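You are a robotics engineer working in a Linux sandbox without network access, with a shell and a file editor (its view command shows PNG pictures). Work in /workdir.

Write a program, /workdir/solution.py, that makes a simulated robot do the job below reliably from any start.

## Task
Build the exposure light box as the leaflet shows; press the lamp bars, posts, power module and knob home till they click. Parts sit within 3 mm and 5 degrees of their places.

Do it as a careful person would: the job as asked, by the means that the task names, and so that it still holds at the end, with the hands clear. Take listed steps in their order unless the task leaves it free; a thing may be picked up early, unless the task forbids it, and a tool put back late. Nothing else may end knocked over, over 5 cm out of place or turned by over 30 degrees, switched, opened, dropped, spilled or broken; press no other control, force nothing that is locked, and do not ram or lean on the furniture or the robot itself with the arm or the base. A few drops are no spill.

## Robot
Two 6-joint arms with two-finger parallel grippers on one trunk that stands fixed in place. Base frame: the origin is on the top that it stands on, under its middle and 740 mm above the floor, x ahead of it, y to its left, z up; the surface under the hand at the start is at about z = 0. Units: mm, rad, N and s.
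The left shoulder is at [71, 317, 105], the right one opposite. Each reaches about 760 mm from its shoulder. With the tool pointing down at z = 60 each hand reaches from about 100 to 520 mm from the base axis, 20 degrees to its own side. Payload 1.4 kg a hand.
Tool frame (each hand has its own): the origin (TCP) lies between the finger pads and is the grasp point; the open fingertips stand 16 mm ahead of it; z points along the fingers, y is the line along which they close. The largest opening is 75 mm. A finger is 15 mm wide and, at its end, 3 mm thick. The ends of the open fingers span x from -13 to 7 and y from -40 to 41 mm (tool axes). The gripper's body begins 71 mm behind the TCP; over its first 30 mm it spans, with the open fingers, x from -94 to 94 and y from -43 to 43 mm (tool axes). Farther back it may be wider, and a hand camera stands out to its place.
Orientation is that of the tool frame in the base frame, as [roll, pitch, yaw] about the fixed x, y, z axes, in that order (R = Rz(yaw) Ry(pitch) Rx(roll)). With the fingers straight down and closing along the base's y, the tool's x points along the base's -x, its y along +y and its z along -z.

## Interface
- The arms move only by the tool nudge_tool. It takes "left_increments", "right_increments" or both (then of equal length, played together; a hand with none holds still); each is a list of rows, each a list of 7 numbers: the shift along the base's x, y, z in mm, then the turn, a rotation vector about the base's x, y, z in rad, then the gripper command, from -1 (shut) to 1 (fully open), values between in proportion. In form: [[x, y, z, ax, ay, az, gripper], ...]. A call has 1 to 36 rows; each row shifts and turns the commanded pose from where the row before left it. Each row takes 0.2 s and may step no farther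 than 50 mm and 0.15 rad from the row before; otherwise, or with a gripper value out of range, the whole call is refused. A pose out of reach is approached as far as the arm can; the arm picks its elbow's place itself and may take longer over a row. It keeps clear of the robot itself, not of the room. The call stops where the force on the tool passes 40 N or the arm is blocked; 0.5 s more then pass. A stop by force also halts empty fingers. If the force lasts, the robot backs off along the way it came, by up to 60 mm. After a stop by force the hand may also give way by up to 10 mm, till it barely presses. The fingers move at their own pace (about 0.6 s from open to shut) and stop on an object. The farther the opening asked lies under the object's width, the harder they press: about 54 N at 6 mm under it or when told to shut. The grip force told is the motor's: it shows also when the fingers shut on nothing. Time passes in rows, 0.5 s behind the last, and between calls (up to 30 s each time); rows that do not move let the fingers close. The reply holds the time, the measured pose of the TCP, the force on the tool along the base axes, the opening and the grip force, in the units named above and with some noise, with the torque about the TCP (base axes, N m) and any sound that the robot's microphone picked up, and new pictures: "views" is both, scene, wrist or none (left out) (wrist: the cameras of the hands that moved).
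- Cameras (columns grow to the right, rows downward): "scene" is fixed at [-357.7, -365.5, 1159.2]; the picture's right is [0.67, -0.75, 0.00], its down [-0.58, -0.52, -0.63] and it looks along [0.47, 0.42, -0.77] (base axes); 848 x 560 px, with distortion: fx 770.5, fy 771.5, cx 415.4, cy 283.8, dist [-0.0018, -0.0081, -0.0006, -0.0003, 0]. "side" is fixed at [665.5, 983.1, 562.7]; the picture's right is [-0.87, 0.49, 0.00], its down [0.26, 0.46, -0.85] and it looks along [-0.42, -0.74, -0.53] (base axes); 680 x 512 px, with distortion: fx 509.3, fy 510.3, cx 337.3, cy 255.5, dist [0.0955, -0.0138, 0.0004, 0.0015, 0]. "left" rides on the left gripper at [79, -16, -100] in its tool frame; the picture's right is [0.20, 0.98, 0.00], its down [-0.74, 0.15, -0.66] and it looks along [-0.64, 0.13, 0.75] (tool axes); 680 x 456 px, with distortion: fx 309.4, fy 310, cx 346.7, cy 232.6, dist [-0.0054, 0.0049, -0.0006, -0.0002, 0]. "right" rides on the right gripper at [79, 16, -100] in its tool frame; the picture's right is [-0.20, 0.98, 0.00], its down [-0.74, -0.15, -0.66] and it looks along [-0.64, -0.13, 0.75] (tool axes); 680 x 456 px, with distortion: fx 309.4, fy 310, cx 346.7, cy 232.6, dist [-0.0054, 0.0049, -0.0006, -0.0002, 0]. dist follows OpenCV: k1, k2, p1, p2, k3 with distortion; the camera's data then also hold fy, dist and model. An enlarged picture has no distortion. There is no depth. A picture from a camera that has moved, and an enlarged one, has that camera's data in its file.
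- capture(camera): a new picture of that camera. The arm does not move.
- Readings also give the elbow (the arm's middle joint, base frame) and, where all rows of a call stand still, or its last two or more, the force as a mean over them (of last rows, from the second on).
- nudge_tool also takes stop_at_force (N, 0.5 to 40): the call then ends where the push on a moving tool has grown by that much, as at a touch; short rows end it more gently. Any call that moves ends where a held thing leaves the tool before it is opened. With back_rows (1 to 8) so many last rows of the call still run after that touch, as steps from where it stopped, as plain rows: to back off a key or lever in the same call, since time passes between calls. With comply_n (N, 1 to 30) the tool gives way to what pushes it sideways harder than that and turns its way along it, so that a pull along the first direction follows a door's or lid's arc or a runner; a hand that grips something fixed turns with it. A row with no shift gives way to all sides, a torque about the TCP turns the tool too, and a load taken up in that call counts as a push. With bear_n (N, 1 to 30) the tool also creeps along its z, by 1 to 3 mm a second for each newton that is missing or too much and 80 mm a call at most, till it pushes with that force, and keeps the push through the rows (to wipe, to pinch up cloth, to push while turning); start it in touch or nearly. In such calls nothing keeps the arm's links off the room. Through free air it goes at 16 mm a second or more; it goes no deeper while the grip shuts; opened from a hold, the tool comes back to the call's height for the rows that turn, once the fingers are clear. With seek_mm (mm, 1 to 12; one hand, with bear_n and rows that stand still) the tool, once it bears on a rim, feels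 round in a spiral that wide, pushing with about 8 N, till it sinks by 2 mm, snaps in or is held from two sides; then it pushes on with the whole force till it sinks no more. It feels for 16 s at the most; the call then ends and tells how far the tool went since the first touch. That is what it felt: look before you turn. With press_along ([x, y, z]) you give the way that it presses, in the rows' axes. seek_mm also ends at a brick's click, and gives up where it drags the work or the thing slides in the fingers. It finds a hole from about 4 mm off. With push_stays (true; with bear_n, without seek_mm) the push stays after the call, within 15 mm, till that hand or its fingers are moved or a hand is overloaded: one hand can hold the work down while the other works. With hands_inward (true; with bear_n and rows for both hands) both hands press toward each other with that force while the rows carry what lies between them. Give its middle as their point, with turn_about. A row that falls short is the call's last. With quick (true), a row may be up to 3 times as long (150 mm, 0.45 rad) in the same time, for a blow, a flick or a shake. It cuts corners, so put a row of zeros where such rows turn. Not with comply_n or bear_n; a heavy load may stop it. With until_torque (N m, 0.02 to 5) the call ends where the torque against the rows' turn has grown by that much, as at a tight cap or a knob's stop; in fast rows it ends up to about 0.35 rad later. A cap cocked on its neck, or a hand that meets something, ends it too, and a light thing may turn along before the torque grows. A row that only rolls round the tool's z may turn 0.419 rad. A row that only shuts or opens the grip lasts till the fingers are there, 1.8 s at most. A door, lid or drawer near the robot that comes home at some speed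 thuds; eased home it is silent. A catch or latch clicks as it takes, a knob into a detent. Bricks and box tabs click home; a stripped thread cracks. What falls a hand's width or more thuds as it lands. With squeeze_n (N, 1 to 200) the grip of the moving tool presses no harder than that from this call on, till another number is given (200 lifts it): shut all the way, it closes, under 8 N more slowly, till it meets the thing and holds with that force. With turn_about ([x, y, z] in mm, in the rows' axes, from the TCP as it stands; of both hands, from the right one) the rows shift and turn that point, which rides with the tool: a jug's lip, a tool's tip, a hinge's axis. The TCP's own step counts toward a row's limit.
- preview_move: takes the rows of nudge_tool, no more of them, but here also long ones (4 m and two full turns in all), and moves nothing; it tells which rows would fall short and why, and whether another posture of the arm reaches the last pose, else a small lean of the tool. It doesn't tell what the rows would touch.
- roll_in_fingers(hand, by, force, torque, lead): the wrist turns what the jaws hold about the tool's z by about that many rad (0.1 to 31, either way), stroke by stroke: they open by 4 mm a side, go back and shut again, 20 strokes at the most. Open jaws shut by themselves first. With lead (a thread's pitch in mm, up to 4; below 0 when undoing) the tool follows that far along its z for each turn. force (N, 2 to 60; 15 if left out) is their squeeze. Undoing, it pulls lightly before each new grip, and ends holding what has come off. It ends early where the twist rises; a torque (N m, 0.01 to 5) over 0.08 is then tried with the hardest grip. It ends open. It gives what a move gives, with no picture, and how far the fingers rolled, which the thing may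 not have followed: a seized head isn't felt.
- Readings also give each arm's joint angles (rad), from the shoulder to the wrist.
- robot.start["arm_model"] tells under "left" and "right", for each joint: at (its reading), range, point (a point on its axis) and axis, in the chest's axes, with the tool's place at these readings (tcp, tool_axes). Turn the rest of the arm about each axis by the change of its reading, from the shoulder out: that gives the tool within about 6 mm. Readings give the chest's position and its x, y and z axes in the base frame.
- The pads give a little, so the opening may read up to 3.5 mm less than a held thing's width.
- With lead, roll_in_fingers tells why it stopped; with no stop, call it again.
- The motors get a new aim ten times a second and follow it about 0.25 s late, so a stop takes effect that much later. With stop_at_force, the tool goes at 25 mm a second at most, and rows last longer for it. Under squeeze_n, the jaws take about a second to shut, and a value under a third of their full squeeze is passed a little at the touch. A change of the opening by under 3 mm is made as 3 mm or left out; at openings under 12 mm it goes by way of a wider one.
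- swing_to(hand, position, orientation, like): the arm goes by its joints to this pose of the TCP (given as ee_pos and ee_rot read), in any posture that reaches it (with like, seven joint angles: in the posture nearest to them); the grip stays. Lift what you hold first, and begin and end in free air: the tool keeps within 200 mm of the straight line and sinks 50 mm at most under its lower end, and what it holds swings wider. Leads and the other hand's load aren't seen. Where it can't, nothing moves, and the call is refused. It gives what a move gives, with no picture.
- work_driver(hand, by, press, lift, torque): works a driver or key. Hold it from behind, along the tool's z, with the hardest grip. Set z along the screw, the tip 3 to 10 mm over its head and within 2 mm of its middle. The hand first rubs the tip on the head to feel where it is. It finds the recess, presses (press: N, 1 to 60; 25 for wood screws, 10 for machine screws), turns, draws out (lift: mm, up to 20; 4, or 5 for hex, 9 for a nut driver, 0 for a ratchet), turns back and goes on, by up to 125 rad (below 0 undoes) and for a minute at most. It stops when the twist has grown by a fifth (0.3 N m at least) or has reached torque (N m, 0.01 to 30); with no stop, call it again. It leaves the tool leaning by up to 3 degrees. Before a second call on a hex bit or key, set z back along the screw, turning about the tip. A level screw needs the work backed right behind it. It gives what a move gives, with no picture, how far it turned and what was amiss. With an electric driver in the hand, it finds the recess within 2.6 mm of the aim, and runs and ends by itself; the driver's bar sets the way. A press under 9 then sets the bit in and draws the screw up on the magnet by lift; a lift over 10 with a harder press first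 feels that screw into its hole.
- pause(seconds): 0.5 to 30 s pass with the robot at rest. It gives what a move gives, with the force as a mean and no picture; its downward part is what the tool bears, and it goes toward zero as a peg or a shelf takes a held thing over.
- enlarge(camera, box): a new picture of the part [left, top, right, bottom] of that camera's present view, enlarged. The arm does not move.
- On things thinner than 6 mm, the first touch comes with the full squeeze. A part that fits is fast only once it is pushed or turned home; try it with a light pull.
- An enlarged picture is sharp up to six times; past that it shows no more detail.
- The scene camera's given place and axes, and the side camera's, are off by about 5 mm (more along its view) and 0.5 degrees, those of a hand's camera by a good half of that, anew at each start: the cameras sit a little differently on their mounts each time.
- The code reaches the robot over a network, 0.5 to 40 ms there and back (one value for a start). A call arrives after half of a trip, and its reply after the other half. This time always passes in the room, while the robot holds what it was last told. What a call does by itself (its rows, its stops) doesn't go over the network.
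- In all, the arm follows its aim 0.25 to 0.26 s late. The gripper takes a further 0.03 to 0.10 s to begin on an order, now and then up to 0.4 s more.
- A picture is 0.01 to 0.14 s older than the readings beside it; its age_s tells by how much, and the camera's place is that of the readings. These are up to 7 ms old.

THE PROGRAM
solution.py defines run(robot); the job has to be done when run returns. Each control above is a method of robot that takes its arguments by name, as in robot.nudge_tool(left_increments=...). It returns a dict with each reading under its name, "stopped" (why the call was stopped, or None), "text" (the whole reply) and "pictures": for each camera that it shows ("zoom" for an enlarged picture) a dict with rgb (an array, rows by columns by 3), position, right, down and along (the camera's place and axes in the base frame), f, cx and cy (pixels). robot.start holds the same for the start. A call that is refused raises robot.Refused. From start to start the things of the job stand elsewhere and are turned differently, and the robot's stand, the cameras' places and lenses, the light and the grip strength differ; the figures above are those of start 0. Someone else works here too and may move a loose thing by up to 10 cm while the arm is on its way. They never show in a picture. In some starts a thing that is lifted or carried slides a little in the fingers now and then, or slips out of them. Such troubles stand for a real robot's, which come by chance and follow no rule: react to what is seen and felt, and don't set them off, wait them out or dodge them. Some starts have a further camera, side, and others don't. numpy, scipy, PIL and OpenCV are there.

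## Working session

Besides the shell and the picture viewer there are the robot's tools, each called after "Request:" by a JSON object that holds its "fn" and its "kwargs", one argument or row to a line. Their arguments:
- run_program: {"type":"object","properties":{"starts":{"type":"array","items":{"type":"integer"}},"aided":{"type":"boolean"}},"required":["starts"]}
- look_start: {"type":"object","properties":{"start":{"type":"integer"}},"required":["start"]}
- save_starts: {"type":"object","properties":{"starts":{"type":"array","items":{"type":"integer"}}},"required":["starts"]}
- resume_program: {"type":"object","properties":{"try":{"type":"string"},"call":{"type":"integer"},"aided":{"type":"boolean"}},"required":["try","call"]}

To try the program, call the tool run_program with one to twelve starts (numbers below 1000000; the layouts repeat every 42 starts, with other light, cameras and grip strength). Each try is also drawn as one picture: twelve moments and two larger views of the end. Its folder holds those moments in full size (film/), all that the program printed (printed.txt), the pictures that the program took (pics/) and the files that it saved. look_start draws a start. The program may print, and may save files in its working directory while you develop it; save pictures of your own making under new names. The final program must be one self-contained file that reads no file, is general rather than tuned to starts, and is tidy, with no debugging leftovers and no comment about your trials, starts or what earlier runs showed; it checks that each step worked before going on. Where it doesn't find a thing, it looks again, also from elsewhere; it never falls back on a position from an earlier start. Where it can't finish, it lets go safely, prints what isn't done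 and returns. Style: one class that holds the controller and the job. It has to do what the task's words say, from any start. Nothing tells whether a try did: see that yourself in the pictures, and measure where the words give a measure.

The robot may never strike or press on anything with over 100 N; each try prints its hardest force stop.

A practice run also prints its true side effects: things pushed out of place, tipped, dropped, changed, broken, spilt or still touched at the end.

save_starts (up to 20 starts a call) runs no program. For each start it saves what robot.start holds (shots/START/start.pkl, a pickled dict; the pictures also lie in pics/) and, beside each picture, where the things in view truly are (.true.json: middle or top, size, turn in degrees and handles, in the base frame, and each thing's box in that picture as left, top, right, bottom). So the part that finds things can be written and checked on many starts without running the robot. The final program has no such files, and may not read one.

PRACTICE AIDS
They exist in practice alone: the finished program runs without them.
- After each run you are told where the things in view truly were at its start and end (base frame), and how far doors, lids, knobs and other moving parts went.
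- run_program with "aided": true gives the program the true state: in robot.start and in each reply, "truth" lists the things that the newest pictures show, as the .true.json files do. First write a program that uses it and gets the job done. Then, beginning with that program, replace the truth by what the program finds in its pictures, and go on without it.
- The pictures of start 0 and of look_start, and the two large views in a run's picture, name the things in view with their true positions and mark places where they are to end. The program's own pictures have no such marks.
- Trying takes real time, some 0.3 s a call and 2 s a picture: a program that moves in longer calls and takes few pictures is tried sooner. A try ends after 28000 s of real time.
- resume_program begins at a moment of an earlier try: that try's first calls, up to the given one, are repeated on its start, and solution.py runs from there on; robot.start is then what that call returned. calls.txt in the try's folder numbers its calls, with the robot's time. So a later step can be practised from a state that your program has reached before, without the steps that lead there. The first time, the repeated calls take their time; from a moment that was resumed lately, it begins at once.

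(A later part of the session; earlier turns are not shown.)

```bash
cd /workdir && cat src/_head.py src/a_geom.py src/b_shapes.py
```

```text
import functools
import itertools
from types import SimpleNamespace as Record

import cv2
import numpy as np
from scipy import fft
from scipy.optimize import least_squares, linprog
from scipy.spatial.transform import Rotation

# ---------------------------------------------------------------- poses

EX, EY, EZ = np.eye(3)


def unit(v):
    return np.asarray(v, float) / (np.linalg.norm(v, axis=-1, keepdims=True) + 1e-12)


def rot(v):
    """Rotation matrix of a rotation vector."""
    return cv2.Rodrigues(np.array(v, float))[0]


def rotvec(R):
    return Rotation.from_matrix(np.array(R)[..., :3, :3]).as_rotvec()


def pose(p=(0, 0, 0), R=None):
    T = np.eye(4)
    T[:3, 3] = p
    if R is not None:
        T[:3, :3] = R
    return T


def flat(x, y, z, yaw=0.0):
    return pose((x, y, z), rot(EZ * yaw))


def inv(T):
    return np.linalg.inv(T)


def carry(T, P):
    """The points P moved by the pose T."""
    return np.asarray(P, float) @ T[:3, :3].T + T[:3, 3]


def nudged(T, d):
    """T shifted by d[:3] and turned by d[3:], both in its own axes."""
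    return T @ pose(d[:3], rot(d[3:]))


def gap(A, B):
    """Shift and turn from pose A to pose B, in A's axes."""
    D = inv(A) @ B
    return np.concatenate([D[..., :3, 3], rotvec(D)], -1)


def motion(A, B):
    """Shift and turn from pose A to pose B, in the axes that both are given in."""
    return np.r_[B[:3, 3] - A[:3, 3], rotvec(B[:3, :3] @ A[:3, :3].T)]


def shifted(T, d):
    return pose(T[:3, 3] + d, T[:3, :3])


def turned(T, d, pivot):
    """T shifted by d[:3] and turned by d[3:] about a pivot, all in the axes that T is given in."""
    R = rot(d[3:])
    return pose(pivot + d[:3] - R @ pivot, R) @ T


def heading(T):
    return np.arctan2(T[1, 0], T[0, 0])


# ---------------------------------------------------------------- arms

SIDE = {'left': 1.0, 'right': -1.0}
ARM_FOOT = {h: np.array([60.0, 300.0 * s, 0.0]) for h, s in SIDE.items()}
SHOULDER = np.array([20.0, 0.0, 105.0])
UPPER, FORE, WRIST = 264.0, np.array([245.0, 0.0, 60.0]), 74.0
TCP_FROM_WRIST = np.array([44.0, 0.0, 166.3])
PAD, TIP = EZ * 11, EZ * 16
TOOL_AT_ZERO = np.array([[0.0, 0, 1], [0, 1, 0], [-1, 0, 0]])
JOINT_LOW = np.array([-2.4, -1.536, -1.30, -1.536, -1.536, -2.059])
JOINT_HIGH = np.array([2.4, 2.059, 1.483, 1.536, 1.536, 2.059])
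JOINT_AXIS = (2, 1, 1, 1, 2, 0)
HOME = np.array([0, 0.46, -0.29, 1.4, 0, 0])
LINK_WEIGHT = np.array([0.0, 13.7, 9.8, 4.5, 3.5, 7.4])
STIFFNESS = np.array([80.0, 80, 80, 10, 10, 10])
FRICTION_LAG = np.array([2.3, 3.5, 1.5, 1.5, 1, 2]) / 1000
RUN_UP = np.array([14, 7, 7, 10, 22, 22]) / 1000
SWINGS = ((1.1, 1.1), (2.0, 2.0), (0.1, 0.1), (-0.4, 0.7), (0.7, -0.4))
# Expected errors of an arm: joint offsets, sag per N m, the shift and turn of its camera, and those of its foot.
ARM_SPREAD = np.r_[1e-4, 0.012, 0.012, [0.04] * 3, 1e-5, 0.001, 0.001, [0.006] * 3, [3.0] * 3, [0.005] * 3,
                   12, 12, 3, 0.008, 0.018, 0.02]


def joints_of(hand, angles):
    """The six joints, counted alike for both arms, from the robot's seven readings."""
    a, s = angles, -SIDE[hand]
    return np.array([s * a[0], a[1], a[3] - np.pi / 2, a[4], -s * (a[5] - np.pi / 2), s * a[6]])


def about(axis, angle):
    """Rotations about a coordinate axis, for an array of angles."""
    i, j = (axis + 1) % 3, (axis + 2) % 3
    R = np.zeros(np.shape(angle) + (3, 3))
    R[..., axis, axis] = 1
    R[..., i, i] = R[..., j, j] = np.cos(angle)
    R[..., j, i] = np.sin(angle)
    R[..., i, j] = -R[..., j, i]
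    return R


def chain(hand, q):
    """Places and orientations of the six joints, and the tool's pose, for joints q (..., 6)."""
    q = np.asarray(q, float)
    links = (SHOULDER, EZ * UPPER, FORE, EX * WRIST, np.zeros(3), TOOL_AT_ZERO @ TCP_FROM_WRIST)
    R, p = np.eye(3), ARM_FOOT[hand] + np.zeros(q.shape[:-1] + (3,))
    places, turns = [], []
    for j, link in enumerate(links):
        R = R @ about(JOINT_AXIS[j], q[..., j])
        places.append(p)
        turns.append(R)
        p = p + R @ link
    T = np.zeros(q.shape[:-1] + (4, 4))
    T[..., :3, :3], T[..., :3, 3], T[..., 3, 3] = R @ TOOL_AT_ZERO, p, 1
    return np.stack(places, -2), np.stack(turns, -3), T


def tool_pose(hand, q):
    return chain(hand, q)[2]


def solve_arm(hand, T, offsets=0):
    """Joints for tool poses T (..., 4, 4), and how far they stay from any limit (rad; below 0: out of reach)."""
    R = T[..., :3, :3]
    w = T[..., :3, 3] - R @ TCP_FROM_WRIST - ARM_FOOT[hand]
    q1 = np.arctan2(w[..., 1], w[..., 0])
    M = about(2, -q1) @ R @ TOOL_AT_ZERO.T
    pitch = np.arctan2(-M[..., 2, 0], M[..., 0, 0])
    q5 = np.arcsin(np.clip(M[..., 1, 0], -1, 1))
    q6 = np.arctan2(-M[..., 1, 2], M[..., 1, 1])
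    r = np.hypot(w[..., 0], w[..., 1]) - SHOULDER[0] - WRIST * np.cos(pitch)
    z = w[..., 2] - SHOULDER[2] + WRIST * np.sin(pitch)
    fore, rise = np.linalg.norm(FORE), np.arctan2(FORE[2], FORE[0])
    c = (r * r + z * z - UPPER ** 2 - fore ** 2) / (2 * UPPER * fore)
    bend = np.arccos(np.clip(c, -1, 1))
    q2 = np.arctan2(r, z) - np.arctan2(fore * np.sin(bend), UPPER + fore * np.cos(bend))
    q3 = bend + rise - np.pi / 2
    q = np.stack([q1, q2, q3, pitch - q2 - q3, q5, q6], -1) - offsets
    room = np.minimum(q - JOINT_LOW, JOINT_HIGH - q).min(-1)
    return q, np.minimum(room, 2 * (0.995 - c))


def wrist_radius(q):
    """How far the wrist stands ahead of the first joint's axis, near which the arm can't be steered."""
    wrist = chain('left', q)[0][..., 4, :] - ARM_FOOT['left']
    return wrist[..., 0] * np.cos(q[..., 0]) + wrist[..., 1] * np.sin(q[..., 0])


def joint_axes(turns):
    return np.stack([turns[..., j, :, k] for j, k in enumerate(JOINT_AXIS)], -2)


def jacobian(q):
    """The tool's shift (m) and turn per radian of each joint, in the robot's axes."""
    places, turns, T = chain('left', q)
    axes = joint_axes(turns)
    return np.concatenate([np.cross(axes, T[..., None, :3, 3] - places) / 1000, axes], -1).swapaxes(-1, -2)


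def press_lead(q):
    """How far each joint's command must lead it for the fingertips to push down with one newton."""
    places, turns, T = chain('left', q)
    levers = (T[..., :3, :] @ np.r_[PAD, 1])[..., None, :] - places
    return (np.cross(levers / 1000, -EZ) * joint_axes(turns)).sum(-1) / STIFFNESS


def own_weight(q):
    """The torque (N m) that the arm's weight puts on each joint."""
    places, turns, T = chain('left', q)
    middles = (places + np.concatenate([places[..., 1:, :], T[..., None, :3, 3]], -2)) / 2
    beyond = np.triu(np.ones((6, 6))) * LINK_WEIGHT
    levers = beyond @ middles - beyond.sum(1)[:, None] * places
    return (np.cross(levers / 1000, -EZ) * joint_axes(turns)).sum(-1)


def made_up(error):
    """How far the joints' offsets draw the tool back at home. The robot's readings make up for that."""
    return (tool_pose('left', HOME) - tool_pose('left', HOME + error[:6]))[0, 3]


def true_joints(q, error):
    """Where joints that read q truly stand, given their offsets and their sag per N m."""
    J = jacobian(q)
    ahead = np.linalg.solve(J @ J.swapaxes(-1, -2) + np.eye(6) * 0.02 ** 2, J)[..., 0, :] / 1000
    q = q + error[:6] + made_up(error) * ahead
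    return q + error[6:12] * own_weight(q)


def read_joints(q, error):
    read = q - error[:6]
    for _ in range(10):
        read = read + 0.9 * (q - true_joints(read, error))
    return read


def parked(hand, swing=1.1):
    """Joints of an arm that is drawn up and back, and swung out to its own side."""
    return np.array([SIDE[hand] * swing, -0.35, -0.1, 1.35, 0, 0])


def paced(hand, corners, pace):
    """Joints row by row along a path of straight pieces, at most pace mm a row, eased at both ends."""
    fine = np.vstack([np.linspace(a, b, 24) for a, b in zip(corners, corners[1:])])
    T = tool_pose(hand, fine)
    turn = np.linalg.norm(rotvec(inv(T[:-1]) @ T[1:]), axis=1)
    step = np.maximum(np.linalg.norm(np.diff(T[:, :3, 3], axis=0), axis=1), 330 * turn)
    run = np.r_[0, np.cumsum(np.maximum(step, 220 * np.abs(np.diff(fine, axis=0)).max(1)) + 1e-9)]
    n = int(run[-1] / pace + min(1.9, 4 * run[-1] / pace)) + 1
    speed = np.minimum(np.minimum(np.arange(n), np.arange(n)[::-1]) * 0.35 + 0.35, 1)
    at = np.cumsum(speed) / speed.sum() * run[-1]
    return np.stack([np.interp(at, run, joint) for joint in fine.T], 1)
# ---------------------------------------------------------------- shapes

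ANY, DARKER = np.zeros(3), -unit([1, 1, 1])


def edge(a, b, face, other, tone=ANY, step=3.0, trim=1.0, smooth=False):
    """Points along an edge between two faces; tone is the change of colour on leaving the first face."""
    a, b = np.array(a, float), np.array(b, float)
    length = np.linalg.norm(b - a)
    n = max(2, int(length / step + 0.25))
    along = unit(b - a)
    points = a + np.outer(trim + (np.arange(n) + 0.5) / n * (length - 2 * trim), along)
    return np.hstack([points, np.tile(np.r_[along, face, other, tone, smooth], (n, 1))])


def rim(x, y, z, dx, dy, wall=1, up=1, **how):
    """Edges of a level rectangle: a block's rim (wall 1), a pocket's (-1) or a printed patch's (0)."""
    corners = [np.array([x + i * dx / 2, y + j * dy / 2, z]) for i, j in ((-1, -1), (1, -1), (1, 1), (-1, 1))]
    edges = []
    for a, b in zip(corners, corners[1:] + corners[:1]):
        out = np.cross(unit(b - a), EZ)
        ends = (a, b) if (wall > 0) == (up > 0) else (b, a)
        edges.append(edge(*ends, EZ * up, out * wall, **how))
    return edges


def block(x, y, z0, z1, dx, dy, step=3.0, trim=1.0):
    """The twelve edges of an upright block."""
    edges = rim(x, y, z1, dx, dy, step=step, trim=trim) + rim(x, y, z0, dx, dy, up=-1, step=step, trim=trim)
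    for i, j in itertools.product((-1, 1), repeat=2):
        at = (x + i * dx / 2, y + j * dy / 2)
        edges.append(edge((*at, z0), (*at, z1), EX * i, EY * j, step=step, trim=trim))
    return edges


def ring(x, y, z, radius, wall=1, up=1, tone=ANY):
    a = np.linspace(0, 2 * np.pi, int(np.clip(radius * 4, 16, 48)), endpoint=False)
    out = np.c_[np.cos(a), np.sin(a), 0 * a]
    ones = np.ones((len(a), 1))
    return [np.hstack([(x, y, z) + out * radius, np.cross(EZ, out) * wall * up, ones * EZ * up, out * wall,
                       ones * tone, 0 * ones])]


def barrel(x, y, z0, z1, radius, step=2.0):
    """Lines up a cylinder's side, of which only those on its outline show."""
    n = 48
    out = lambda k: np.array([np.cos(2 * np.pi * k / n), np.sin(2 * np.pi * k / n), 0])
    return [edge((x, y, z0) + out(k) * radius, (x, y, z1) + out(k) * radius, out(k - 0.5), out(k + 0.5),
                 step=step, trim=0.5, smooth=True) for k in range(n)]


def solid(x, y, z0, z1, dx, dy):
    """An upright box as its middle and half sizes."""
    return [x, y, (z0 + z1) / 2, dx / 2, dy / 2, (z1 - z0) / 2]


def shape(edges, boxes, paints):
    """How a thing looks: its edges, the boxes that hide what is behind them, and boxes of a named colour."""
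    e = np.vstack(edges)
    return Record(edges=e, points=e[:, :3], along=e[:, 3:6], face=e[:, 6:9], other=e[:, 9:12], tone=e[:, 12:15],
                  smooth=e[:, 15] > 0, boxes=np.array(boxes, float).reshape(-1, 6),
                  paints=[(colour, np.array(box, float)) for colour, box in paints])


def grouped(members):
    """One shape out of several, given as (shape, shift)."""
    return shape([np.c_[f.points + d, f.edges[:, 3:]] for f, d in members],
                 np.vstack([f.boxes + np.r_[d, 0, 0, 0] for f, d in members]),
                 [(colour, box + np.r_[d, 0, 0, 0]) for f, d in members for colour, box in f.paints])


def box_distance(P, box):
    d = np.abs(P - box[:3]) - box[3:]
    return np.sqrt((np.maximum(d, 0) ** 2).sum(-1)) + np.minimum(d.max(-1), 0)


def body_distance(P, r, bodies, beyond=60.0):
    """For each row of balls (middles P, radii r), the least distance from bodies, given as (pose, boxes)."""
    least = np.full(P.shape[:-1], beyond)
    r = np.broadcast_to(r, least.shape)
    for T, boxes in bodies:
        middles, halves = carry(T, boxes[:, :3]), boxes[:, 3:] @ np.abs(T[:3, :3]).T
        near = P[..., 2] - r < (middles + halves)[:, 2].max() + beyond
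        local = carry(inv(T), P[near])
        least[near] = np.min([least[near]] + [box_distance(local, box) - r[near] for box in boxes], 0)
    return least.min(-1)


def ball_distance(P, r, Q, s):
    """For each row, the least distance between two sets of balls."""
    square = (P * P).sum(-1)[..., None] + (Q * Q).sum(-1)[..., None, :] - 2 * P @ np.swapaxes(Q, -1, -2)
    return (np.sqrt(np.maximum(square, 0)) - r[:, None] - s).min((-1, -2))


def skin(boxes, step=22, grow=0.0):
    """Points all over boxes."""
    boxes = np.array(boxes, float) + np.r_[0, 0, 0, grow, grow, grow]
    return np.vstack([np.stack(np.meshgrid(*[np.linspace(c - h, c + h, int(2 * abs(h) / step) + 2)
                                             for c, h in zip(b[:3], b[3:])]), -1).reshape(-1, 3) for b in boxes])
```

```bash
cd /workdir && cat src/c_kit.py
```

```text
# ---------------------------------------------------------------- the kit
# Kit axes: the origin is on the table under the middle of the box, x runs along the lamp slots, y to the back.

MAT_TOP, PLATE_TOP, POST_TOP = 9.0, 33.0, 93.0
MAT = solid(0, -64, 0, MAT_TOP, 880, 336)
TABLE = solid(0, -95, -40, 0, 1480, 800)
SLOTS = (54, 18, -18, -54)
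CORNERS = ((-105, 80), (105, 80), (-105, -80), (105, -80))
POCKET, SHAFT = (-55, -120), (70, -120)
LEAFLET = (pose((0, 115, 0), rot(EX * -0.52)), np.array([solid(0, 40, 0, 300, 420, 80)]))
PLATE = solid(0, -25, 0, PLATE_TOP, 240, 240)
BACK_WALL = solid(0, 340, 0, 1500, 3000, 100)
MAST = np.array([solid(0, 0, 0, 50, 106, 66), solid(0, 0, 0, 50, 72, 100), solid(0, 0, 0, 110, 90, 84),
                 solid(-100, 0, 100, 900, 276, 68), solid(-100, 0, 560, 900, 270, 170)])


def plate_shape():
    top = rim(0, -25, PLATE_TOP, 240, 240, tone=DARKER, step=4)
    edges = [top[0], top[1], top[3]] + rim(*POCKET, PLATE_TOP, 71.9, 29.6, wall=-1, tone=DARKER)
    for y in SLOTS:
        edges += rim(0, y, PLATE_TOP, 152, 17.8, wall=-1, tone=DARKER, step=4)
        for x in (-64, 64):
            edges += rim(x, y, PLATE_TOP - 4.4, 8, 8, wall=0, tone=DARKER, step=1.5)
    for x, y in CORNERS:
        edges += rim(x, y, PLATE_TOP, 11, 11, wall=-1, tone=DARKER, step=2)
    boxes = [solid(0, y, MAT_TOP, PLATE_TOP, 240, 18) for y in (-72, -36, 0, 36, 72)]
    boxes += [solid(x, -25, MAT_TOP, PLATE_TOP, 44, 240) for x in (-98, 98)]
    return shape(edges, boxes + [solid(0, -25, MAT_TOP, 28, 240, 240)], [('white', solid(0, -25, 30, 34, 240, 240))])


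def bar_shape():
    edges, body = block(0, 0, 1.5, 16, 150, 16), solid(0, 0, 0, 16, 150, 16)
    for x in range(-63, 64, 18):
        edges += rim(x, 0, 17.2, 6.1, 6.1, tone=DARKER, step=1.5, trim=0.7)
    return shape(edges, [body], [('purple', body)])


def module_shape():
    edges, body = block(0, 0, 2.2, 24, 70, 28, step=2), solid(0, 0, 0, 24, 70, 28)
    for k in range(-4, 5):
        edges += rim(6 * k, 0, 24, 2.35, 20.3, wall=0, tone=DARKER, step=4, trim=0.6)
    return shape(edges, [body], [('green', body)])


def knob_shape():
    edges = ring(0, 0, 0, 15, up=-1) + ring(0, 0, 19.5, 13.85) + barrel(0, 0, 0, 15, 15)
    edges += ring(0, 0, 0, 3.4, wall=-1, up=-1, tone=DARKER)
    boxes = [solid(0, 0, 0, 19.5, 19.5, 19.5), solid(0, 0, 0, 19, 26, 9), solid(0, 0, 0, 19, 9, 26)]
    return shape(edges, boxes, [('red', solid(0, 0, 0, 19.5, 23, 23))])


def post_shape():
    edges = barrel(0, 0, 73, 78, 3, step=1.2) + ring(0, 0, 81.2, 1.8) + block(0, 0, 0, 12, 10, 10, step=2)[4:]
    boxes = [solid(0, 0, 0, 12, 10, 10), solid(0, 0, 12, 72, 8, 8), solid(0, 0, 72, 81, 4.4, 4.4)]
    for i, j in itertools.product((-6.375, 6.375), repeat=2):
        edges += block(i, j, 12, 72, 7.25, 7.25, step=2.2)[:8]
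        a, b = EX * np.sign(i), EY * np.sign(j)
        for at, face, other, tone in ((10 * (a + b), a, b, ANY), (10 * a + 2.75 * b, a, -b, DARKER),
                                      (10 * b + 2.75 * a, b, -a, DARKER)):
            up = np.cross(face, other) * 30
            edges.append(edge(at + EZ * 42 - up, at + EZ * 42 + up, face, other, tone, 2.2))
        boxes.append(solid(i, j, 12, 72, 7.25, 7.25))
    return shape(edges, boxes, [('metal', solid(0, 0, 12, 72, 20, 20))])


def wall_shape(length, colour):
    body = solid(0, 0, 0, 59, length, 4)
    return shape(block(0, 0, 2, 59, length, 4, step=2.5, trim=0.6), [body], [(colour, body)])


def glass_shape():
    edges = block(0, 0, 0, 15.5, 230, 180, step=4) + rim(0, 0, 15.5, 192.1, 142.2, wall=-1, step=4)
    edges += rim(0, 0, 3, 192.1, 142.2, wall=-1, step=12)
    for x, y in CORNERS:
        edges += ring(x, y, 15.5, 3.8, wall=-1, tone=DARKER)
    boxes = [solid(0, y, 0, 15.5, 230, 19) for y in (-80.5, 80.5)]
    boxes += [solid(x, 0, 0, 15.5, 19, 180) for x in (-105.5, 105.5)]
    return shape(edges, boxes, [('grey', box) for box in boxes])


def lid_shape():
    edges = block(0, 0, 8, 16, 189, 139) + block(0, 0, 16, 38, 70.5, 15.6, step=2, trim=3)
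    handle = solid(0, 0, 16, 38, 70.5, 15.6)
    return shape(edges, [solid(0, 0, 0, 16, 189, 139), handle],
                 [('wood', solid(0, 0, 12, 16, 189, 139)), ('black', handle)])


# A colour is a list of soft bounds (weights, none at, full at) on the logarithms of green, red/green and blue/green.
COLOURS = {
    'white': [((1, 0, 0), -0.65, -0.35), ((0, 1, -1), 0.4, 0.2), ((0, 1, 1), -0.4, -0.2), ((0, 1, 1), 0.4, 0.2)],
    'purple': [((0, 0, 1), 0.15, 0.35), ((0, 1, 0), 0, 0.12)],
    'green': [((0, 1, 0), -0.18, -0.3), ((0, 0.44, -1), -0.045, 0.015)],
    'red': [((0, 1, 1), 0.35, 0.65), ((0, 0, 1), 0.2, 0.05)],
    'orange': [((0, 1, 0), 0.2, 0.33), ((0, 0.6, 1), 0.05, -0.1)],
    'wood': [((0, 0, 1), -0.2, -0.26), ((0, 1, 0), 0.3, 0.22), ((0, 1, 0), 0.03, 0.1)],
    'black': [((1, 0, 0), -0.9, -1.2), ((0, 1, 0), -0.17, -0.08), ((0, 1, 0), 0.38, 0.25), ((0, 0, 1), 0.25, 0.14)],
    'grey': [((1, 0, 0), -1.5, -1.2), ((1, 0, 0), -0.1, -0.25), ((0, 1, 1), -0.1, -0.04), ((0, 1, 1), 0.22, 0.12),
             ((0, 0, 1), -0.05, 0.01)],
    'metal': [((1, 0, 0), -1.9, -1.4), ((1, 0, 0), -0.1, -0.35), ((0, 1, 0), -0.1, -0.05), ((0, 1, -1), 0.45, 0.3),
              ((0, 1, 1), 0.4, 0.2)],
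}


def colour_share(name, rgb):
    """How much colours, with the plate's white at 1, look like the named one (0 to 1)."""
    tone = np.log(np.maximum(rgb, 0) + 0.03) @ np.float32([[0, 1, 0], [1, -1, -1], [0, 0, 1]])
    return np.prod([np.clip((tone @ np.float32(w) - none) / (full - none), 0, 1) for w, none, full in COLOURS[name]], 0)


# ---------------------------------------------------------------- the gripper

FINGER_Z = (-62, -50, -38, -25, 0, 16)
FINGER_BACK = (-94, -94, -65, -45, -21, -7)
FINGER_THICK = (23, 23, 17.5, 12.5, 6.5, 3)
FINGER_FRONT, FULL_OPEN, PLAY, HOVER = 6.5, 75.0, 7.0, 6.0
BEAR = 4
TWISTS = list(itertools.product((0, 0.1, -0.1, 0.2, -0.2, 0.3, -0.3), (0, 0.15, -0.15, 0.3, -0.3, 0.55, -0.55)))


def hand_balls():
    """The gripper as balls in tool axes: x, y, z, radius, and how each moves with half of the opening."""
    balls = []
    for z in (14.5, 10, 4, -4, -14, -26, -40, -54):
        back, r = np.interp(z, FINGER_Z, FINGER_BACK), np.interp(z, FINGER_Z, FINGER_THICK) / 2
        for x, side in itertools.product(np.linspace(back + r, FINGER_FRONT - r, 3 if z > -20 else 4), (-1, 1)):
            balls.append((x, side * r, z, r, side))
    balls += [(x, y, -76, 14, 0) for x in (-83, -57, -31, -5) for y in (-32, 0, 32)]
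    balls += [(-44, 0, z, 32, 0) for z in (-108, -138, -168)] + [(-82, 0, -100, 17, 0)]
    return np.array(balls + [(x, 0, -117, 15, 0) for x in (10, 35, 60)] + [(88, y, -110, 17, 0) for y in (-17, 17)])


HAND = hand_balls()
HAND_CORE = np.flatnonzero(HAND[:, 3] > 6).tolist() + [0, 1, 4, 5]
ARM_BALLS = ([(0, (0, 0, 30), 50), (1, (0, 0, 0), 52)] + [(1, (0, 0, z), 40) for z in (60, 110, 160, 210)]
             + [(2, (0, 0, 0), 56), (2, (45, 0, 45), 88)] + [(2, (x, 0, 56), 42) for x in (145, 195, 245)]
             + [(3, (35, 0, 45), 36), (3, (72, 0, 68), 42)])


def robot_balls(hand, q, opening):
    """Middles and radii of the balls that cover an arm (first those of the gripper), and the tool's pose."""
    places, turns, T = chain(hand, q)
    local = HAND[:, :3] + np.outer(HAND[:, 4], EY) * opening / 2
    arm = np.stack([places[..., j, :] + turns[..., j, :, :] @ np.array(at, float) for j, at, _ in ARM_BALLS], -2)
    middles = np.concatenate([local @ np.swapaxes(T[..., :3, :3], -1, -2) + T[..., None, :3, 3], arm], -2)
    return middles, np.r_[HAND[:, 3], [b[2] for b in ARM_BALLS]], T


def finger_boxes(opening):
    """The fingers as stacks of boxes in tool axes."""
    z = np.array([16, 11, 5, -2, -10, -20, -32, -45, -62])
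    back, thick = (np.interp((z[1:] + z[:-1]) / 2 - 1, FINGER_Z, v) for v in (FINGER_BACK, FINGER_THICK))
    return np.array([solid((b + FINGER_FRONT) / 2, side * (opening + t + 0.6) / 2, low, high + 0.6,
                           FINGER_FRONT - b + 2, t + 1)
                     for side in (-1, 1) for b, t, low, high in zip(back, thick, z[1:], z)])


def opening_for(width, twist=(0, 0, 0)):
    """The opening that clears a part's width, when the fingers meet it askew by a twist."""
    skew = np.linalg.norm(twist, axis=-1)
    return np.minimum(width / np.cos(skew) + 22 * np.tan(skew) + PLAY, FULL_OPEN)


def tools_at(T, grasps, twist):
    """Tool poses of grasps on a part at pose T, rolled and turned about their pads by a twist."""
    tools = T @ grasps
    if twist.any():
        pads = tools[:, :3] @ np.r_[PAD, 1]
        roll = Rotation.from_rotvec(twist[0] * unit(np.cross(tools[:, :3, 1], EZ))).as_matrix()
        tools[:, :3, :3] = rot(EZ * twist[2]) @ roll @ tools[:, :3, :3]
        tools[:, :3, 3] = pads - tools[:, :3, :3] @ PAD
    return tools


def grasps_on(hull, rests, box, axis, spots, weight=0.0, lean=np.pi, penalty=0.0):
    """Ways to pinch a box of a part across one axis, with the pads' ends at the given spots."""
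    box, close = np.array(box), np.eye(3)[axis]
    pad = np.array([(x, 0, z) for z in np.arange(-9, 16, 2.0) for x in np.arange(-20.5, FINGER_FRONT, 2.0)
                    if x > np.interp(z, FINGER_Z, FINGER_BACK)])
    body, hand = HAND[HAND[:, 2] < -50], HAND[:, :3] + np.outer(HAND[:, 4], EY) * box[3 + axis]
    found = []
    for spot, angle, side in itertools.product(spots, np.radians(np.arange(-170, 181, 10)), (1, -1)):
        z = rot(close * angle) @ (-EZ if axis < 2 else EY)
        R = np.array([np.cross(close * side, z), close * side, z]).T
        G = pose(np.array(spot) - R @ PAD, R)
        touch = carry(G, pad)[box_distance(carry(G, pad), box) < 0]
        above = max((carry(rest @ G, hand)[:, 2] - HAND[:, 3]).min() for rest in rests)
        if abs(angle) > lean or len(touch) < 14 or above < -6:
            continue
        if min((box_distance(carry(G, body[:, :3]), b) - body[:, 3]).min() for b in hull) > 3:
            lever = touch.mean(0) - box[:3]
            cost = 25 / len(touch) + 0.7 * angle ** 2 * (axis < 2) + weight * np.hypot(*lever[:2]) + penalty
            found.append(np.r_[G.ravel(), 2 * box[3 + axis], cost])
    return found


def kind(name, form, seats, entry, clicks, grasps, bite=2.2, hull=None, turns=2, rests=(), tilts=(), stands=True,
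         floats=False, heavy=False):
    """A sort of part.

    entry: how far it goes into its seat; bite: how much of that shows that it fits; turns: its symmetry;
    rests: the quarter rolls in which it can also lie; tilts: by how many degrees it may lean toward the robot
    on entering; stands: whether it may be set down bare; floats: whether its seat leaves it much play;
    heavy: whether it can be lifted only with a square grip in line with its middle.
    """
    hull = form.boxes if hull is None else np.array(hull)
    rests = [pose(-EZ * (skin(hull) @ R[2]).min(), R) for R in about(0, np.array((0, *rests)) * np.pi / 2)]
    g = np.array([row for how in grasps for row in grasps_on(hull, rests, *how)])
    return Record(name=name, form=form, seats=[flat(*s) for s in seats], entry=entry, bite=bite, clicks=clicks,
                  hull=hull, skin=skin(hull), middle=(skin(hull).min(0) + skin(hull).max(0)) / 2,
                  sole=skin(hull)[skin(hull)[:, 2] < 1], tilts=np.radians((0, *tilts)), stands=stands, floats=floats,
                  heavy=heavy, grasps=g[:, :16].reshape(-1, 4, 4), widths=g[:, 16], costs=g[:, 17],
                  turns=np.array([flat(0, 0, 0, 2 * np.pi * k / turns) for k in range(turns)]), rests=rests)


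def kit_kinds():
    """The parts in the leaflet's order."""
    bar, module, glass, lid = bar_shape(), module_shape(), glass_shape(), lid_shape()
    knob, post = solid(0, 0, 0, 20, 30, 30), solid(0, 0, 12, 72, 20, 20)
    along = lambda xs, zs, y=0: [(x, y, z) for x in xs for z in zs]

    def wall(name, length, colour, seats):
        form = wall_shape(length, colour)
        spots = along(np.linspace(-1, 1, 7) * (length / 2 - 28), (41, 51))
        return kind(name, form, seats, 60, False, [(form.boxes[0], 1, spots, 0.006, 1.45)],
                    bite=4, rests=(1,), tilts=(2, 4, 7, 10, 13, 16, 20), stands=False)

    return [
        kind('lamp bar', bar, [(0, y, PLATE_TOP - 5) for y in SLOTS], 5, True,
             [(bar.boxes[0], 1, along((-44, -22, 0, 22, 44), (11.5, 13, 14.5)), 0.02),
              (bar.boxes[0], 1, along((-60, -30, 0, 30, 60), (3, 12)), 0.03, np.pi, 0.5),
              (bar.boxes[0], 2, [(x, y, 8) for x in (-60, -30, 0, 30, 60) for y in (-5, 5)], 0.03, np.pi, 1)],
             rests=(1, 2, 3), tilts=(2, 4, 5.5)),
        kind('power module', module, [(*POCKET, PLATE_TOP - 7)], 7, True,
             [(module.boxes[0], 1, along((-12, 0, 12), (10, 14, 17)), 0.03),
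              (module.boxes[0], 2, [(0, -7, 12), (0, 7, 12)], 0, np.pi, 1)], rests=(1, 2, 3)),
        kind('timer knob', knob_shape(), [(*SHAFT, PLATE_TOP + 1)], 12, True,
             [(knob, 1, along((0,), (9, 11.5)))], hull=[solid(0, 0, 0, 20, 29, 29)], turns=24, rests=(1, 2, 3)),
        kind('corner post', post_shape(), [(x, y, PLATE_TOP - 12) for x, y in CORNERS], 12, True,
             [(post, 1, along((0,), (40, 50, 60)))], turns=4, rests=(1, 3), tilts=(2,),
             hull=[post, solid(0, 0, 0, 12, 10, 10), solid(0, 0, 72, 81, 6, 6)]),
        wall('long wall', 200, 'black', [(0, y, PLATE_TOP) for y in (80, -80)]),
        wall('short wall', 150, 'orange', [(x, 0, PLATE_TOP, np.pi / 2) for x in (-105, 105)]),
        kind('glass top', glass, [(0, 0, POST_TOP)], 9, False,
             [(glass.boxes[0], 1, along((-76, -40, 0, 40, 76), (12.5, 14, 15.5), -80.5), 0.08, 1.3),
              (glass.boxes[2], 0, [(-105.5, y, z) for y in (-52, -26, 0, 26, 52) for z in (12.5, 14, 15.5)],
               0.08, 1.3, 0.4)], bite=5, hull=[*glass.boxes, solid(0, 0, 0, 6, 192, 142)], floats=True, heavy=True),
        kind('pressure lid', lid, [(0, 0, POST_TOP + 6)], 10, False,
             [(lid.boxes[1], 1, along((-18, 0, 18), (25, 28)), 0.03, 1.3),
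              (lid.boxes[1], 0, along((0,), (24, 27)), 0.03, 1.3, 0.8)], bite=5, tilts=(2, 4, 7), floats=True),
    ]


def kit_racks(kinds):
    """The racks that posts and walls come in: each one's shape when filled, its own boxes, and what stands where."""
    post, long_wall, short_wall = kinds[3:6]
    strip, combs = [(0, 0, 0, 14, 28, 197)], [(x, 0, 0, 18, 14, 130) for x in (-50, 50)]
    racks = []
    for blocks, sorts, pitch in ((combs, [short_wall] * 2 + [long_wall] * 2, 34), (strip, [post] * 4, 55)):
        members = [(sort, np.array([0, (k - 1.5) * pitch, 2])) for k, sort in enumerate(sorts)]
        bare = shape(sum((block(*b) for b in blocks), []), [solid(*b) for b in blocks], [])
        racks.append((grouped([(bare, np.zeros(3))] + [(sort.form, at) for sort, at in members]), bare.boxes, members))
    return racks


def tilted(sort, T, axis, angle):
    """Pose T leant about a level axis, with the part's lowest point kept at its height."""
    leant = turned(T, np.r_[0, 0, 0, axis * angle], carry(T, sort.middle) * (1, 1, 0) + EZ * lowest(sort, T))
    return shifted(leant, EZ * (lowest(sort, T) - lowest(sort, leant)))


def lowest(sort, T):
    return carry(T, sort.skin)[:, 2].min()


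def ground(P):
    """The height of the table, the mat or the plate under points."""
    on = lambda box: (np.abs(P[..., :2] - box[:2]) < box[3:5]).all(-1)
    return np.maximum(on(MAT) * MAT_TOP, on(PLATE) * PLATE_TOP)


def laid(sort, T):
    """The pose in which a part that is about level at T comes to rest on the ground, across a step if need be."""
    middle = carry(T, sort.middle)
    P = carry(T, skin(sort.hull, 8))
    P = P[P[:, 2] < P[:, 2].min() + 1]
    levers = np.c_[np.ones(len(P)), np.cross(P - middle, EZ)[:, :2]]
    x = linprog((1, 0, 0), -levers, P[:, 2] - ground(P), bounds=[(None, None), (-0.45, 0.45), (-0.45, 0.45)]).x
    return turned(T, np.r_[0, 0, x, 0], middle)


def at_rest(sort, T):
    """The pose in which a part comes to rest when let go at T."""
    up = max((T[:3, :3] @ rest[2, :3] for rest in sort.rests), key=lambda v: v[2])
    tip = unit(np.cross(up, EZ)) * np.arccos(min(up[2], 1))
    return laid(sort, turned(T, np.r_[0, 0, 0, tip], carry(T, sort.middle)))
```

```bash
cd /workdir && cat src/d_vision.py src/e_search.py
```

```text
# ---------------------------------------------------------------- pictures

# Doubts about a pose, as shifts and turns in kit axes.
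ROUGHLY, CLOSELY = (5, 5, 1.5, 0.04, 0.04, 0.1), (2, 2, 1.5, 0.03, 0.03, 0.03)
HAND_DOUBT, FIXED_DOUBT = np.diag(np.repeat((2.2, 0.007), 3)), np.diag(np.repeat((1.2, 0.002), 3))


def shot_of(picture):
    """A picture with its camera's data and its colour gradients, which are kept in hundredths."""
    axes = np.array([picture[k] for k in ('right', 'down', 'along')], float).T
    image = cv2.GaussianBlur(np.asarray(picture['rgb'], np.float32), (0, 0), 0.8)
    gx, gy = (cv2.Sobel(image, -1, *order, scale=12.5).round().astype(np.int16) for order in ((1, 0), (0, 1)))
    dist = picture.get('dist')
    return Record(pose=pose(picture['position'], Rotation.from_matrix(axes).as_matrix()),
                  focal=np.array([picture['f'], picture.get('fy') or picture['f']]),
                  centre=np.array([picture['cx'], picture['cy']]) - 0.5,
                  dist=np.zeros(5) if dist is None else np.array(dist, float),
                  image=image.round().astype(np.uint8), gx=gx, gy=gy, size=np.array(image.shape[1::-1]),
                  hidden=np.zeros(image.shape[:2], np.uint8), bodies=[],
                  noise=max(0.35, float(np.percentile(np.linalg.norm(gx[::3, ::3] / 100, axis=2), 40))),
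                  white=np.percentile(image[::4, ::4], 95, axis=(0, 1)).astype(np.float32) + 1)


def project(shot, P):
    """Pixels of points in the camera's axes."""
    xy = P[..., :2] / np.maximum(P[..., 2:], 1.0)
    x, y = np.clip(xy[..., 0], -2, 2), np.clip(xy[..., 1], -2, 2)
    k1, k2, p1, p2, k3 = shot.dist
    r = np.minimum(x * x + y * y, 2.2)
    bend = np.stack([2 * p1 * x * y + p2 * (r + 2 * x * x), 2 * p2 * x * y + p1 * (r + 2 * y * y)], -1)
    return (xy * (1 + r * (k1 + r * (k2 + r * k3)))[..., None] + bend) * shot.focal + shot.centre


def fineness(shot, point):
    """Pixels per mm at a point."""
    return shot.focal[0] / np.linalg.norm(point - shot.pose[:3, 3], axis=-1)


def sample(image, uv, mode=cv2.INTER_LINEAR):
    """The image's values at pixels uv (rows, columns, 2)."""
    return cv2.remap(image, np.ascontiguousarray(np.clip(uv, -9999, 9999), np.float32), None, mode)


def in_view(shot, P, border=4, cover=2):
    """Which points, in the camera's axes, lie in the picture and aren't behind an arm (2) or also a finger (1)."""
    uv = project(shot, P)
    ok = (P[..., 2] > 25) & (uv >= border).all(-1) & (uv < shot.size - border - 1).all(-1)
    px = np.where(ok[..., None], uv + 0.5, 0).astype(int)
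    return ok & (shot.hidden[px[..., 1], px[..., 0]] < cover)


def blocked(eye, P, bodies, shrink=0.25):
    """Which lines of sight from eye to the points P pass through bodies, given as (pose, boxes)."""
    hit = np.zeros(len(P), bool)
    for T, boxes in bodies:
        back = inv(T)
        o = carry(back, eye)
        d = carry(back, P) - o
        d = 1 / np.where(np.abs(d) < 1e-9, 1e-9, d)[:, None]
        mid, half = (boxes[:, :3] - o) * d, (boxes[:, 3:] - shrink) * np.abs(d)
        near, far = (mid - half).max(-1), (mid + half).min(-1)
        hit |= ((near < far) & (far > 0) & (near < 1)).any(-1)
    return hit


def showing(shot, form, T, bodies=()):
    """Indices of the edge points of a shape at pose T that the picture should show."""
    eye = shot.pose[:3, 3]
    sight = unit(carry(inv(T), eye) - form.points)
    a, b = (sight * form.face).sum(1), (sight * form.other).sum(1)
    outline = (a * b < 0) & ((np.maximum(a, b) > 0.03) | form.smooth)
    crease = (np.minimum(a, b) >= 0) & (np.maximum(a, b) > 0.15) & ~form.smooth
    ok = (outline | crease) & (np.abs((sight * form.along).sum(1)) < 0.97)
    ok &= in_view(shot, carry(inv(shot.pose) @ T, form.points))
    i = np.flatnonzero(ok)
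    return i[~blocked(eye, carry(T, form.points[i]), [(T, form.boxes), *shot.bodies, *bodies])]


def drawn(shot, form, index, T):
    """Pixels and picture normals of edge points, for the shape's pose T in the camera's axes."""
    P = carry(T, form.points[index])
    uv = project(shot, P)
    t = unit(project(shot, P + 0.2 * form.along[index] @ T[:3, :3].T) - uv)
    return uv, np.c_[-t[:, 1], t[:, 0]]


def edge_profiles(shot, form, index, C, reach):
    """How clearly an edge of the right direction lies at each pixel across the edge points, up to reach pixels off.

    Also gives the exact offsets of those edges, and how much each point counts, which is less where they crowd.
    """
    uv, normal = drawn(shot, form, index, C)
    steps = np.arange(-np.ceil(reach) - 1, np.ceil(reach) + 2)
    at = uv[:, None] + steps[:, None] * normal[:, None]
    gx, gy = (sample(g, at, cv2.INTER_CUBIC) / 100 for g in (shot.gx, shot.gy))
    nx, ny = normal[:, :1, None], normal[:, 1:, None]
    across, along = gx * nx + gy * ny, gy * nx - gx * ny
    tone = form.tone[index]
    strength = np.where(tone.any(1)[:, None], (across * tone[:, None]).sum(2), np.linalg.norm(across, axis=2))
    clean = np.maximum(strength - 1.2 * np.linalg.norm(along, axis=2) - 1.2 * shot.noise, 0)[:, 1:-1]
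    low, mid, high = strength[:, :-2], strength[:, 1:-1], strength[:, 2:]
    offsets = steps[1:-1] + np.clip(0.5 * (high - low) / np.maximum(2 * mid - low - high, 1e-6), -1, 1)
    spacing = np.linalg.norm(np.diff(uv, axis=0), axis=1)
    return (clean / (clean + 4 * shot.noise + 2) * (mid >= low) * (mid > high), offsets,
            np.minimum(np.r_[spacing, 5], np.r_[5, spacing]).clip(0, 5) / 5)


def match_edges(shot, form, index, C, reach):
    """For each edge point, the offset and the clearness of the best picture edge within reach, and its weight."""
    clear, offsets, room = edge_profiles(shot, form, index, C, reach)
    best = np.arange(len(index)), (clear * np.exp(-0.7 * (offsets / reach) ** 2)).argmax(1)
    return offsets[best], clear[best], room


def linearised(views, x):
    """For each view that shows its shape: what to match, its pixels per mm, and how far its edges move with x.

    A view is (shot, shape, function from the unknowns x to the shape's pose, bodies that may hide it).
    """
    for shot, form, place, bodies in views:
        back, T = inv(shot.pose), place(x)
        index = showing(shot, form, T, bodies)
        if len(index) > 1:
            uv, normal = drawn(shot, form, index, back @ T)
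            near = np.array([back @ place(x + d) for d in np.eye(len(x)) * 1e-4])
            P = form.points[index] @ np.swapaxes(near[:, :3, :3], 1, 2) + near[:, None, :3, 3]
            slopes = ((project(shot, P) - uv) * normal).sum(2).T / 1e-4
            yield (shot, form, index, back @ T), shot.focal[0] / np.linalg.norm(P[0].mean(0)), slopes


def hunt(views, spread):
    """The unknowns, anywhere within about twice their spread, that put most edges of the shapes on picture edges."""
    random, tables = np.random.default_rng(0), []
    for match, _, slopes in linearised(views, np.zeros(len(spread))):
        reach = int(np.clip(2.5 * np.linalg.norm(slopes * spread, axis=1).max(), 3, 150))
        clear, _, room = edge_profiles(*match, reach)
        some = random.permutation(len(room))[:350]
        votes = np.minimum(3 * clear[some], 1) * room[some, None] * len(room) / len(some)
        tables.append((np.float32(votes), np.float32(slopes[some] * spread), reach))
    best = np.zeros((1, len(spread)), np.float32)
    for scatter, keep in ((1.2, 40), (0.3, 12), (0.12, 4), (0.05, 1)):
        tries = best[random.integers(len(best), size=1200)] + scatter * random.normal(size=(1200, len(spread)))
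        tries = np.vstack([best, np.float32(tries)])
        score = -0.5 * (tries ** 2).sum(1)
        for votes, slopes, reach in tables:
            width = 2 * int(max(1, reach * scatter / 25)) + 1
            votes = cv2.blur(cv2.dilate(votes, np.ones((1, width))), (width, 1))
            at = np.clip(tries @ slopes.T + reach + 0.5, 0, 2 * reach).astype(int)
            score += votes[np.arange(len(votes)), at].sum(1)
        best = tries[np.argsort(-score)[:keep]]
    return best[0] * spread


def fit_edges(views, spread, reaches, x=0):
    """Fits unknowns x, of the given spread about zero, to picture edges within each reach (mm) in turn.

    Gives x and its covariance.
    """
    information = prior = np.diag(np.asarray(spread, float) ** -2)
    x = x + np.zeros(len(prior))
    for reach in reaches:
        rows = []
        for match, scale, slopes in linearised(views, x):
            pixels = max(2.0, reach * scale)
            offset, clear, room = match_edges(*match, pixels)
            rows.append(np.c_[offset, clear * room, np.full(len(room), pixels), slopes])
        if rows:
            (offset, weight, pixels), J, step = np.vstack(rows).T[:3], np.vstack(rows)[:, 3:], 0 * x
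            for narrowing in np.geomspace(1, 6, 5):
                miss = (J @ step - offset) / np.maximum(pixels / narrowing, 0.5)
                w = weight / (1 + miss ** 2) ** 2 / np.maximum(1.0, pixels / 3) ** 2
                information = J.T @ (J * w[:, None]) + prior
                step = np.linalg.solve(information, J.T @ (w * offset) - prior @ x)
            x = x + step
    return x, inv(information)


def support(shot, form, T, bodies=()):
    """How much of a shape's edges shows, the share that the picture bears out, and the share of its right colour."""
    index, C = showing(shot, form, T, bodies), inv(shot.pose) @ T
    if len(index) < 2:
        return 0.0, 0.0, 0.0
    slack = max(1.2, 0.4 * fineness(shot, T[:3, 3]))
    offset, clear, room = match_edges(shot, form, index, C, slack + 0.5)
    share = (np.minimum(clear * 4, 1) / (1 + (offset / slack) ** 4) * room).sum() / (room.sum() + 1)
    right = [[0.5]]
    for colour, box in form.paints:
        P = skin([box * (1, 1, 1, 0.8, 0.6, 0.6)], box[3:].max() / 5)
        P = P[in_view(shot, carry(C, P), cover=1) & ~blocked(shot.pose[:3, 3], carry(T, P), bodies)]
        if len(P):
            right.append(colour_share(colour, sample(shot.image, project(shot, carry(C, P))[None])[0] / shot.white))
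    return room.sum(), share, np.concatenate(right).mean()


def convincing(fit, held=False):
    """Whether a fit is believed. Gloss can hide a part's colour; many good edges or a grip on it make up for that."""
    enough = 0.56 if fit.colour > 0.35 or held else 0.7 if fit.colour > 0.1 or fit.amount > 250 else 1
    return fit.amount > 25 and fit.share > enough


def credit(fit):
    """How well a fit is borne out; in doubt, a part is taken to stand upright."""
    return fit.evidence * (1 + 0.15 * fit.pose[2, 2])


def examine(form, T, shots, bodies, spread, frame=None, carrier=None):
    """Fits a shape from a guess in the shots that show it best, each of which may be aimed a little off.

    spread is the doubt about the guess, in the frame or else about the shape's middle in kit axes. The guess
    shares the error of the camera named as its carrier. Gives the pose, also in each camera's axes,
    and how well the shots bear it out.
    """
    middle = carry(T, form.points.mean(0))
    worth = [len(showing(shot, form, T, bodies)) * min(fineness(shot, middle), 2.5) for shot in shots]
    shots = [shots[i] for i in np.argsort(worth)[::-1][:4] if worth[i] > 0]
    frame = pose(middle) if frame is None else frame
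    local = inv(frame) @ T
    errors = [shot.doubt @ np.eye(6, 6 + 6 * len(shots), 6 + 6 * k) for k, shot in enumerate(shots)]
    shared = sum((e for e, shot in zip(errors, shots) if shot.name == carrier), np.zeros((6, 6 + 6 * len(shots))))
    place = lambda x, error=0: turned(nudged(frame, x[:6]) @ local, (error - shared) @ x, middle)
    views = [(shot, form, functools.partial(place, error=e), bodies) for e, shot in zip(errors, shots)]
    spread = np.r_[spread, np.ones(6 * len(shots))]
    x, covariance = fit_edges(views, spread, (2.5, 1.5, 1, 0.5), hunt(views, spread))
    amount, share, colour = np.reshape([support(s, form, where(x), bodies) for s, _, where, _ in views], (-1, 3)).T
    shares = share.tolist()  # DEV
    share, colour = (float(amount @ v / (amount.sum() + 1)) for v in (share, colour))
    lever = np.array([motion(place(x), place(x + d)) / 1e-4 for d in np.eye(len(x)) * 1e-4])
    return Record(pose=place(x), seen={s.name: inv(s.pose) @ where(x) for s, _, where, _ in views},
                  views=[(s.name, round(a), round(h, 2), (e @ x)[:3].round(1).tolist()) for e, s, a, h in zip(errors, shots, amount, shares)],  # DEV
                  share=share, colour=colour, amount=amount.sum(), doubt=np.sqrt(np.diag(lever.T @ covariance @ lever)),
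                  evidence=amount.sum() * (share - 0.5) * min(colour, 0.55))


def plan_view(shots, middle, half, cell, relief=True):
    """The pictures laid over each other as seen from above; with relief, heights count from the ground.

    Gives the cells' places as complex numbers, and a function of a height and a colour's name (or 'edge')
    that tells the spectrum of how much of it is there. An edge's direction counts twice in its phase.
    """
    counts = [fft.next_fast_len(int(2 * h / cell)) for h in half]
    x, y = np.meshgrid(*[(c + (np.arange(n) - n / 2) * cell).astype(np.float32) for c, n in zip(middle, counts)])
    base = ground(np.dstack([x, y])) * relief

    @functools.lru_cache(2)
    def slices(z):
        found = []
        for shot in shots:
            P = carry(inv(shot.pose), np.dstack([x, y, base + z])).astype(np.float32)
            seen = cv2.erode(in_view(shot, P, cover=1).astype(np.uint8), np.ones((3, 3)))
            if seen.any():
                far = np.linalg.norm(P, axis=2)
                fine = shot.focal[0] / far
                image = cv2.GaussianBlur(shot.image, (0, 0), max(0.3, 0.3 * cell * np.median(fine[seen > 0])))
                weight = seen * (max(shot.pose[2, 3] - z, 1) / far) ** 2 * np.minimum(fine, 1)
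                found.append((sample(image, project(shot, P)) / shot.white, weight.astype(np.float32)))
        return found

    @functools.lru_cache(None)
    def layer(z, what):
        total, weights = np.zeros(x.shape, np.complex64), 0.03
        for rgb, weight in slices(z):
            if what == 'edge':
                tone = np.log(rgb + 0.08)
                slope = (cv2.Scharr(tone, -1, 1, 0) + 1j * cv2.Scharr(tone, -1, 0, 1)) / 32
                value = -(slope ** 2).sum(2) / ((np.abs(slope) ** 2).sum(2) + 0.008)
            else:
                value = colour_share(what, rgb)
            total, weights = total + value * weight, weights + weight
        return fft.fft2((total / weights).astype(np.complex64))

    return Record(places=x + 1j * y, layer=layer, cell=cell)


def probes(form, T, cell):
    """What a plan view shows of a shape at pose T: for each height and layer, places and their weights."""
    R, spot = T[:3, :3], lambda P: P[:, 0] + 1j * P[:, 1]
    P, along = carry(T, form.points), form.along @ R.T
    spacing = np.linalg.norm(np.diff(P, axis=0), axis=1)
    length = np.minimum(np.r_[spacing, 4], np.r_[4, spacing])
    length *= (np.maximum(form.face @ R[2], form.other @ R[2]) > 0.7) & (np.abs(along[:, 2]) < 0.7) & ~form.smooth
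    level = np.round(P[:, 2] / 4) * 4
    found = [(z, 'edge', spot(P[level == z]), (spot(along).conj() ** 2 * length / length.sum())[level == z])
             for z in np.unique(level) if length[level == z].sum() > 0.12 * length.sum()]
    for colour in dict(form.paints):
        boxes = [box for name, box in form.paints if name == colour]
        low, high = np.percentile(carry(T, skin(boxes, 999)), (0, 100), axis=0)
        z = np.round((0.25 * low[2] + 0.75 * high[2]) / 4) * 4
        grid = np.mgrid[low[0] - 12:high[0] + 12:cell / 2, low[1] - 12:high[1] + 12:cell / 2].reshape(2, -1).T
        local = carry(inv(T), np.c_[grid, np.full(len(grid), (low[2] + high[2]) / 2)])
        away = np.min([box_distance(local, box) for box in boxes], 0)
        inside, around = away < 0, (away > 4) & (away < 12)
        weight = (inside / inside.sum() - 0.6 * around / around.sum()) / len(dict(form.paints))
        found.append((z, colour, spot(grid)[inside | around], weight[inside | around]))
    return sorted(found, key=lambda probe: probe[0])


def sweep(plan, form, T, count, span=2 * np.pi):
    """The likeliest poses, with their scores, of a shape that lies as at T but shifted and turned on the table."""
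    wanted, size = probes(form, T, plan.cell), plan.places.shape
    radius = np.linalg.norm(carry(T, form.points)[:, :2], axis=1).max()
    best, turn = np.full(size, -9.0), np.zeros(size)
    n = int(span * radius / (1.6 * plan.cell)) + 1
    for yaw in (np.arange(n) - (n - 1) / 2) * span / n:
        total = 0
        for z, what, at, weight in wanted:
            p = -at * np.exp(1j * yaw) / plan.cell
            kernel = np.zeros(size, np.complex64)
            np.add.at(kernel, (np.round(p.imag).astype(int) % size[0], np.round(p.real).astype(int) % size[1]),
                      (weight * (np.exp(-2j * yaw) if what == 'edge' else 1)).astype(np.complex64))
            total = total + fft.fft2(kernel) * plan.layer(z, what)
        score = fft.ifft2(total).real
        turn[score > best] = yaw
        best = np.maximum(best, score)
    peaks = np.flatnonzero(best >= cv2.dilate(best, np.ones((5, 5))))
    return [(best.flat[i], flat(plan.places.flat[i].real, plan.places.flat[i].imag, 0, turn.flat[i]) @ T)
            for i in peaks[np.argsort(-best.flat[peaks])[:count]]]
```

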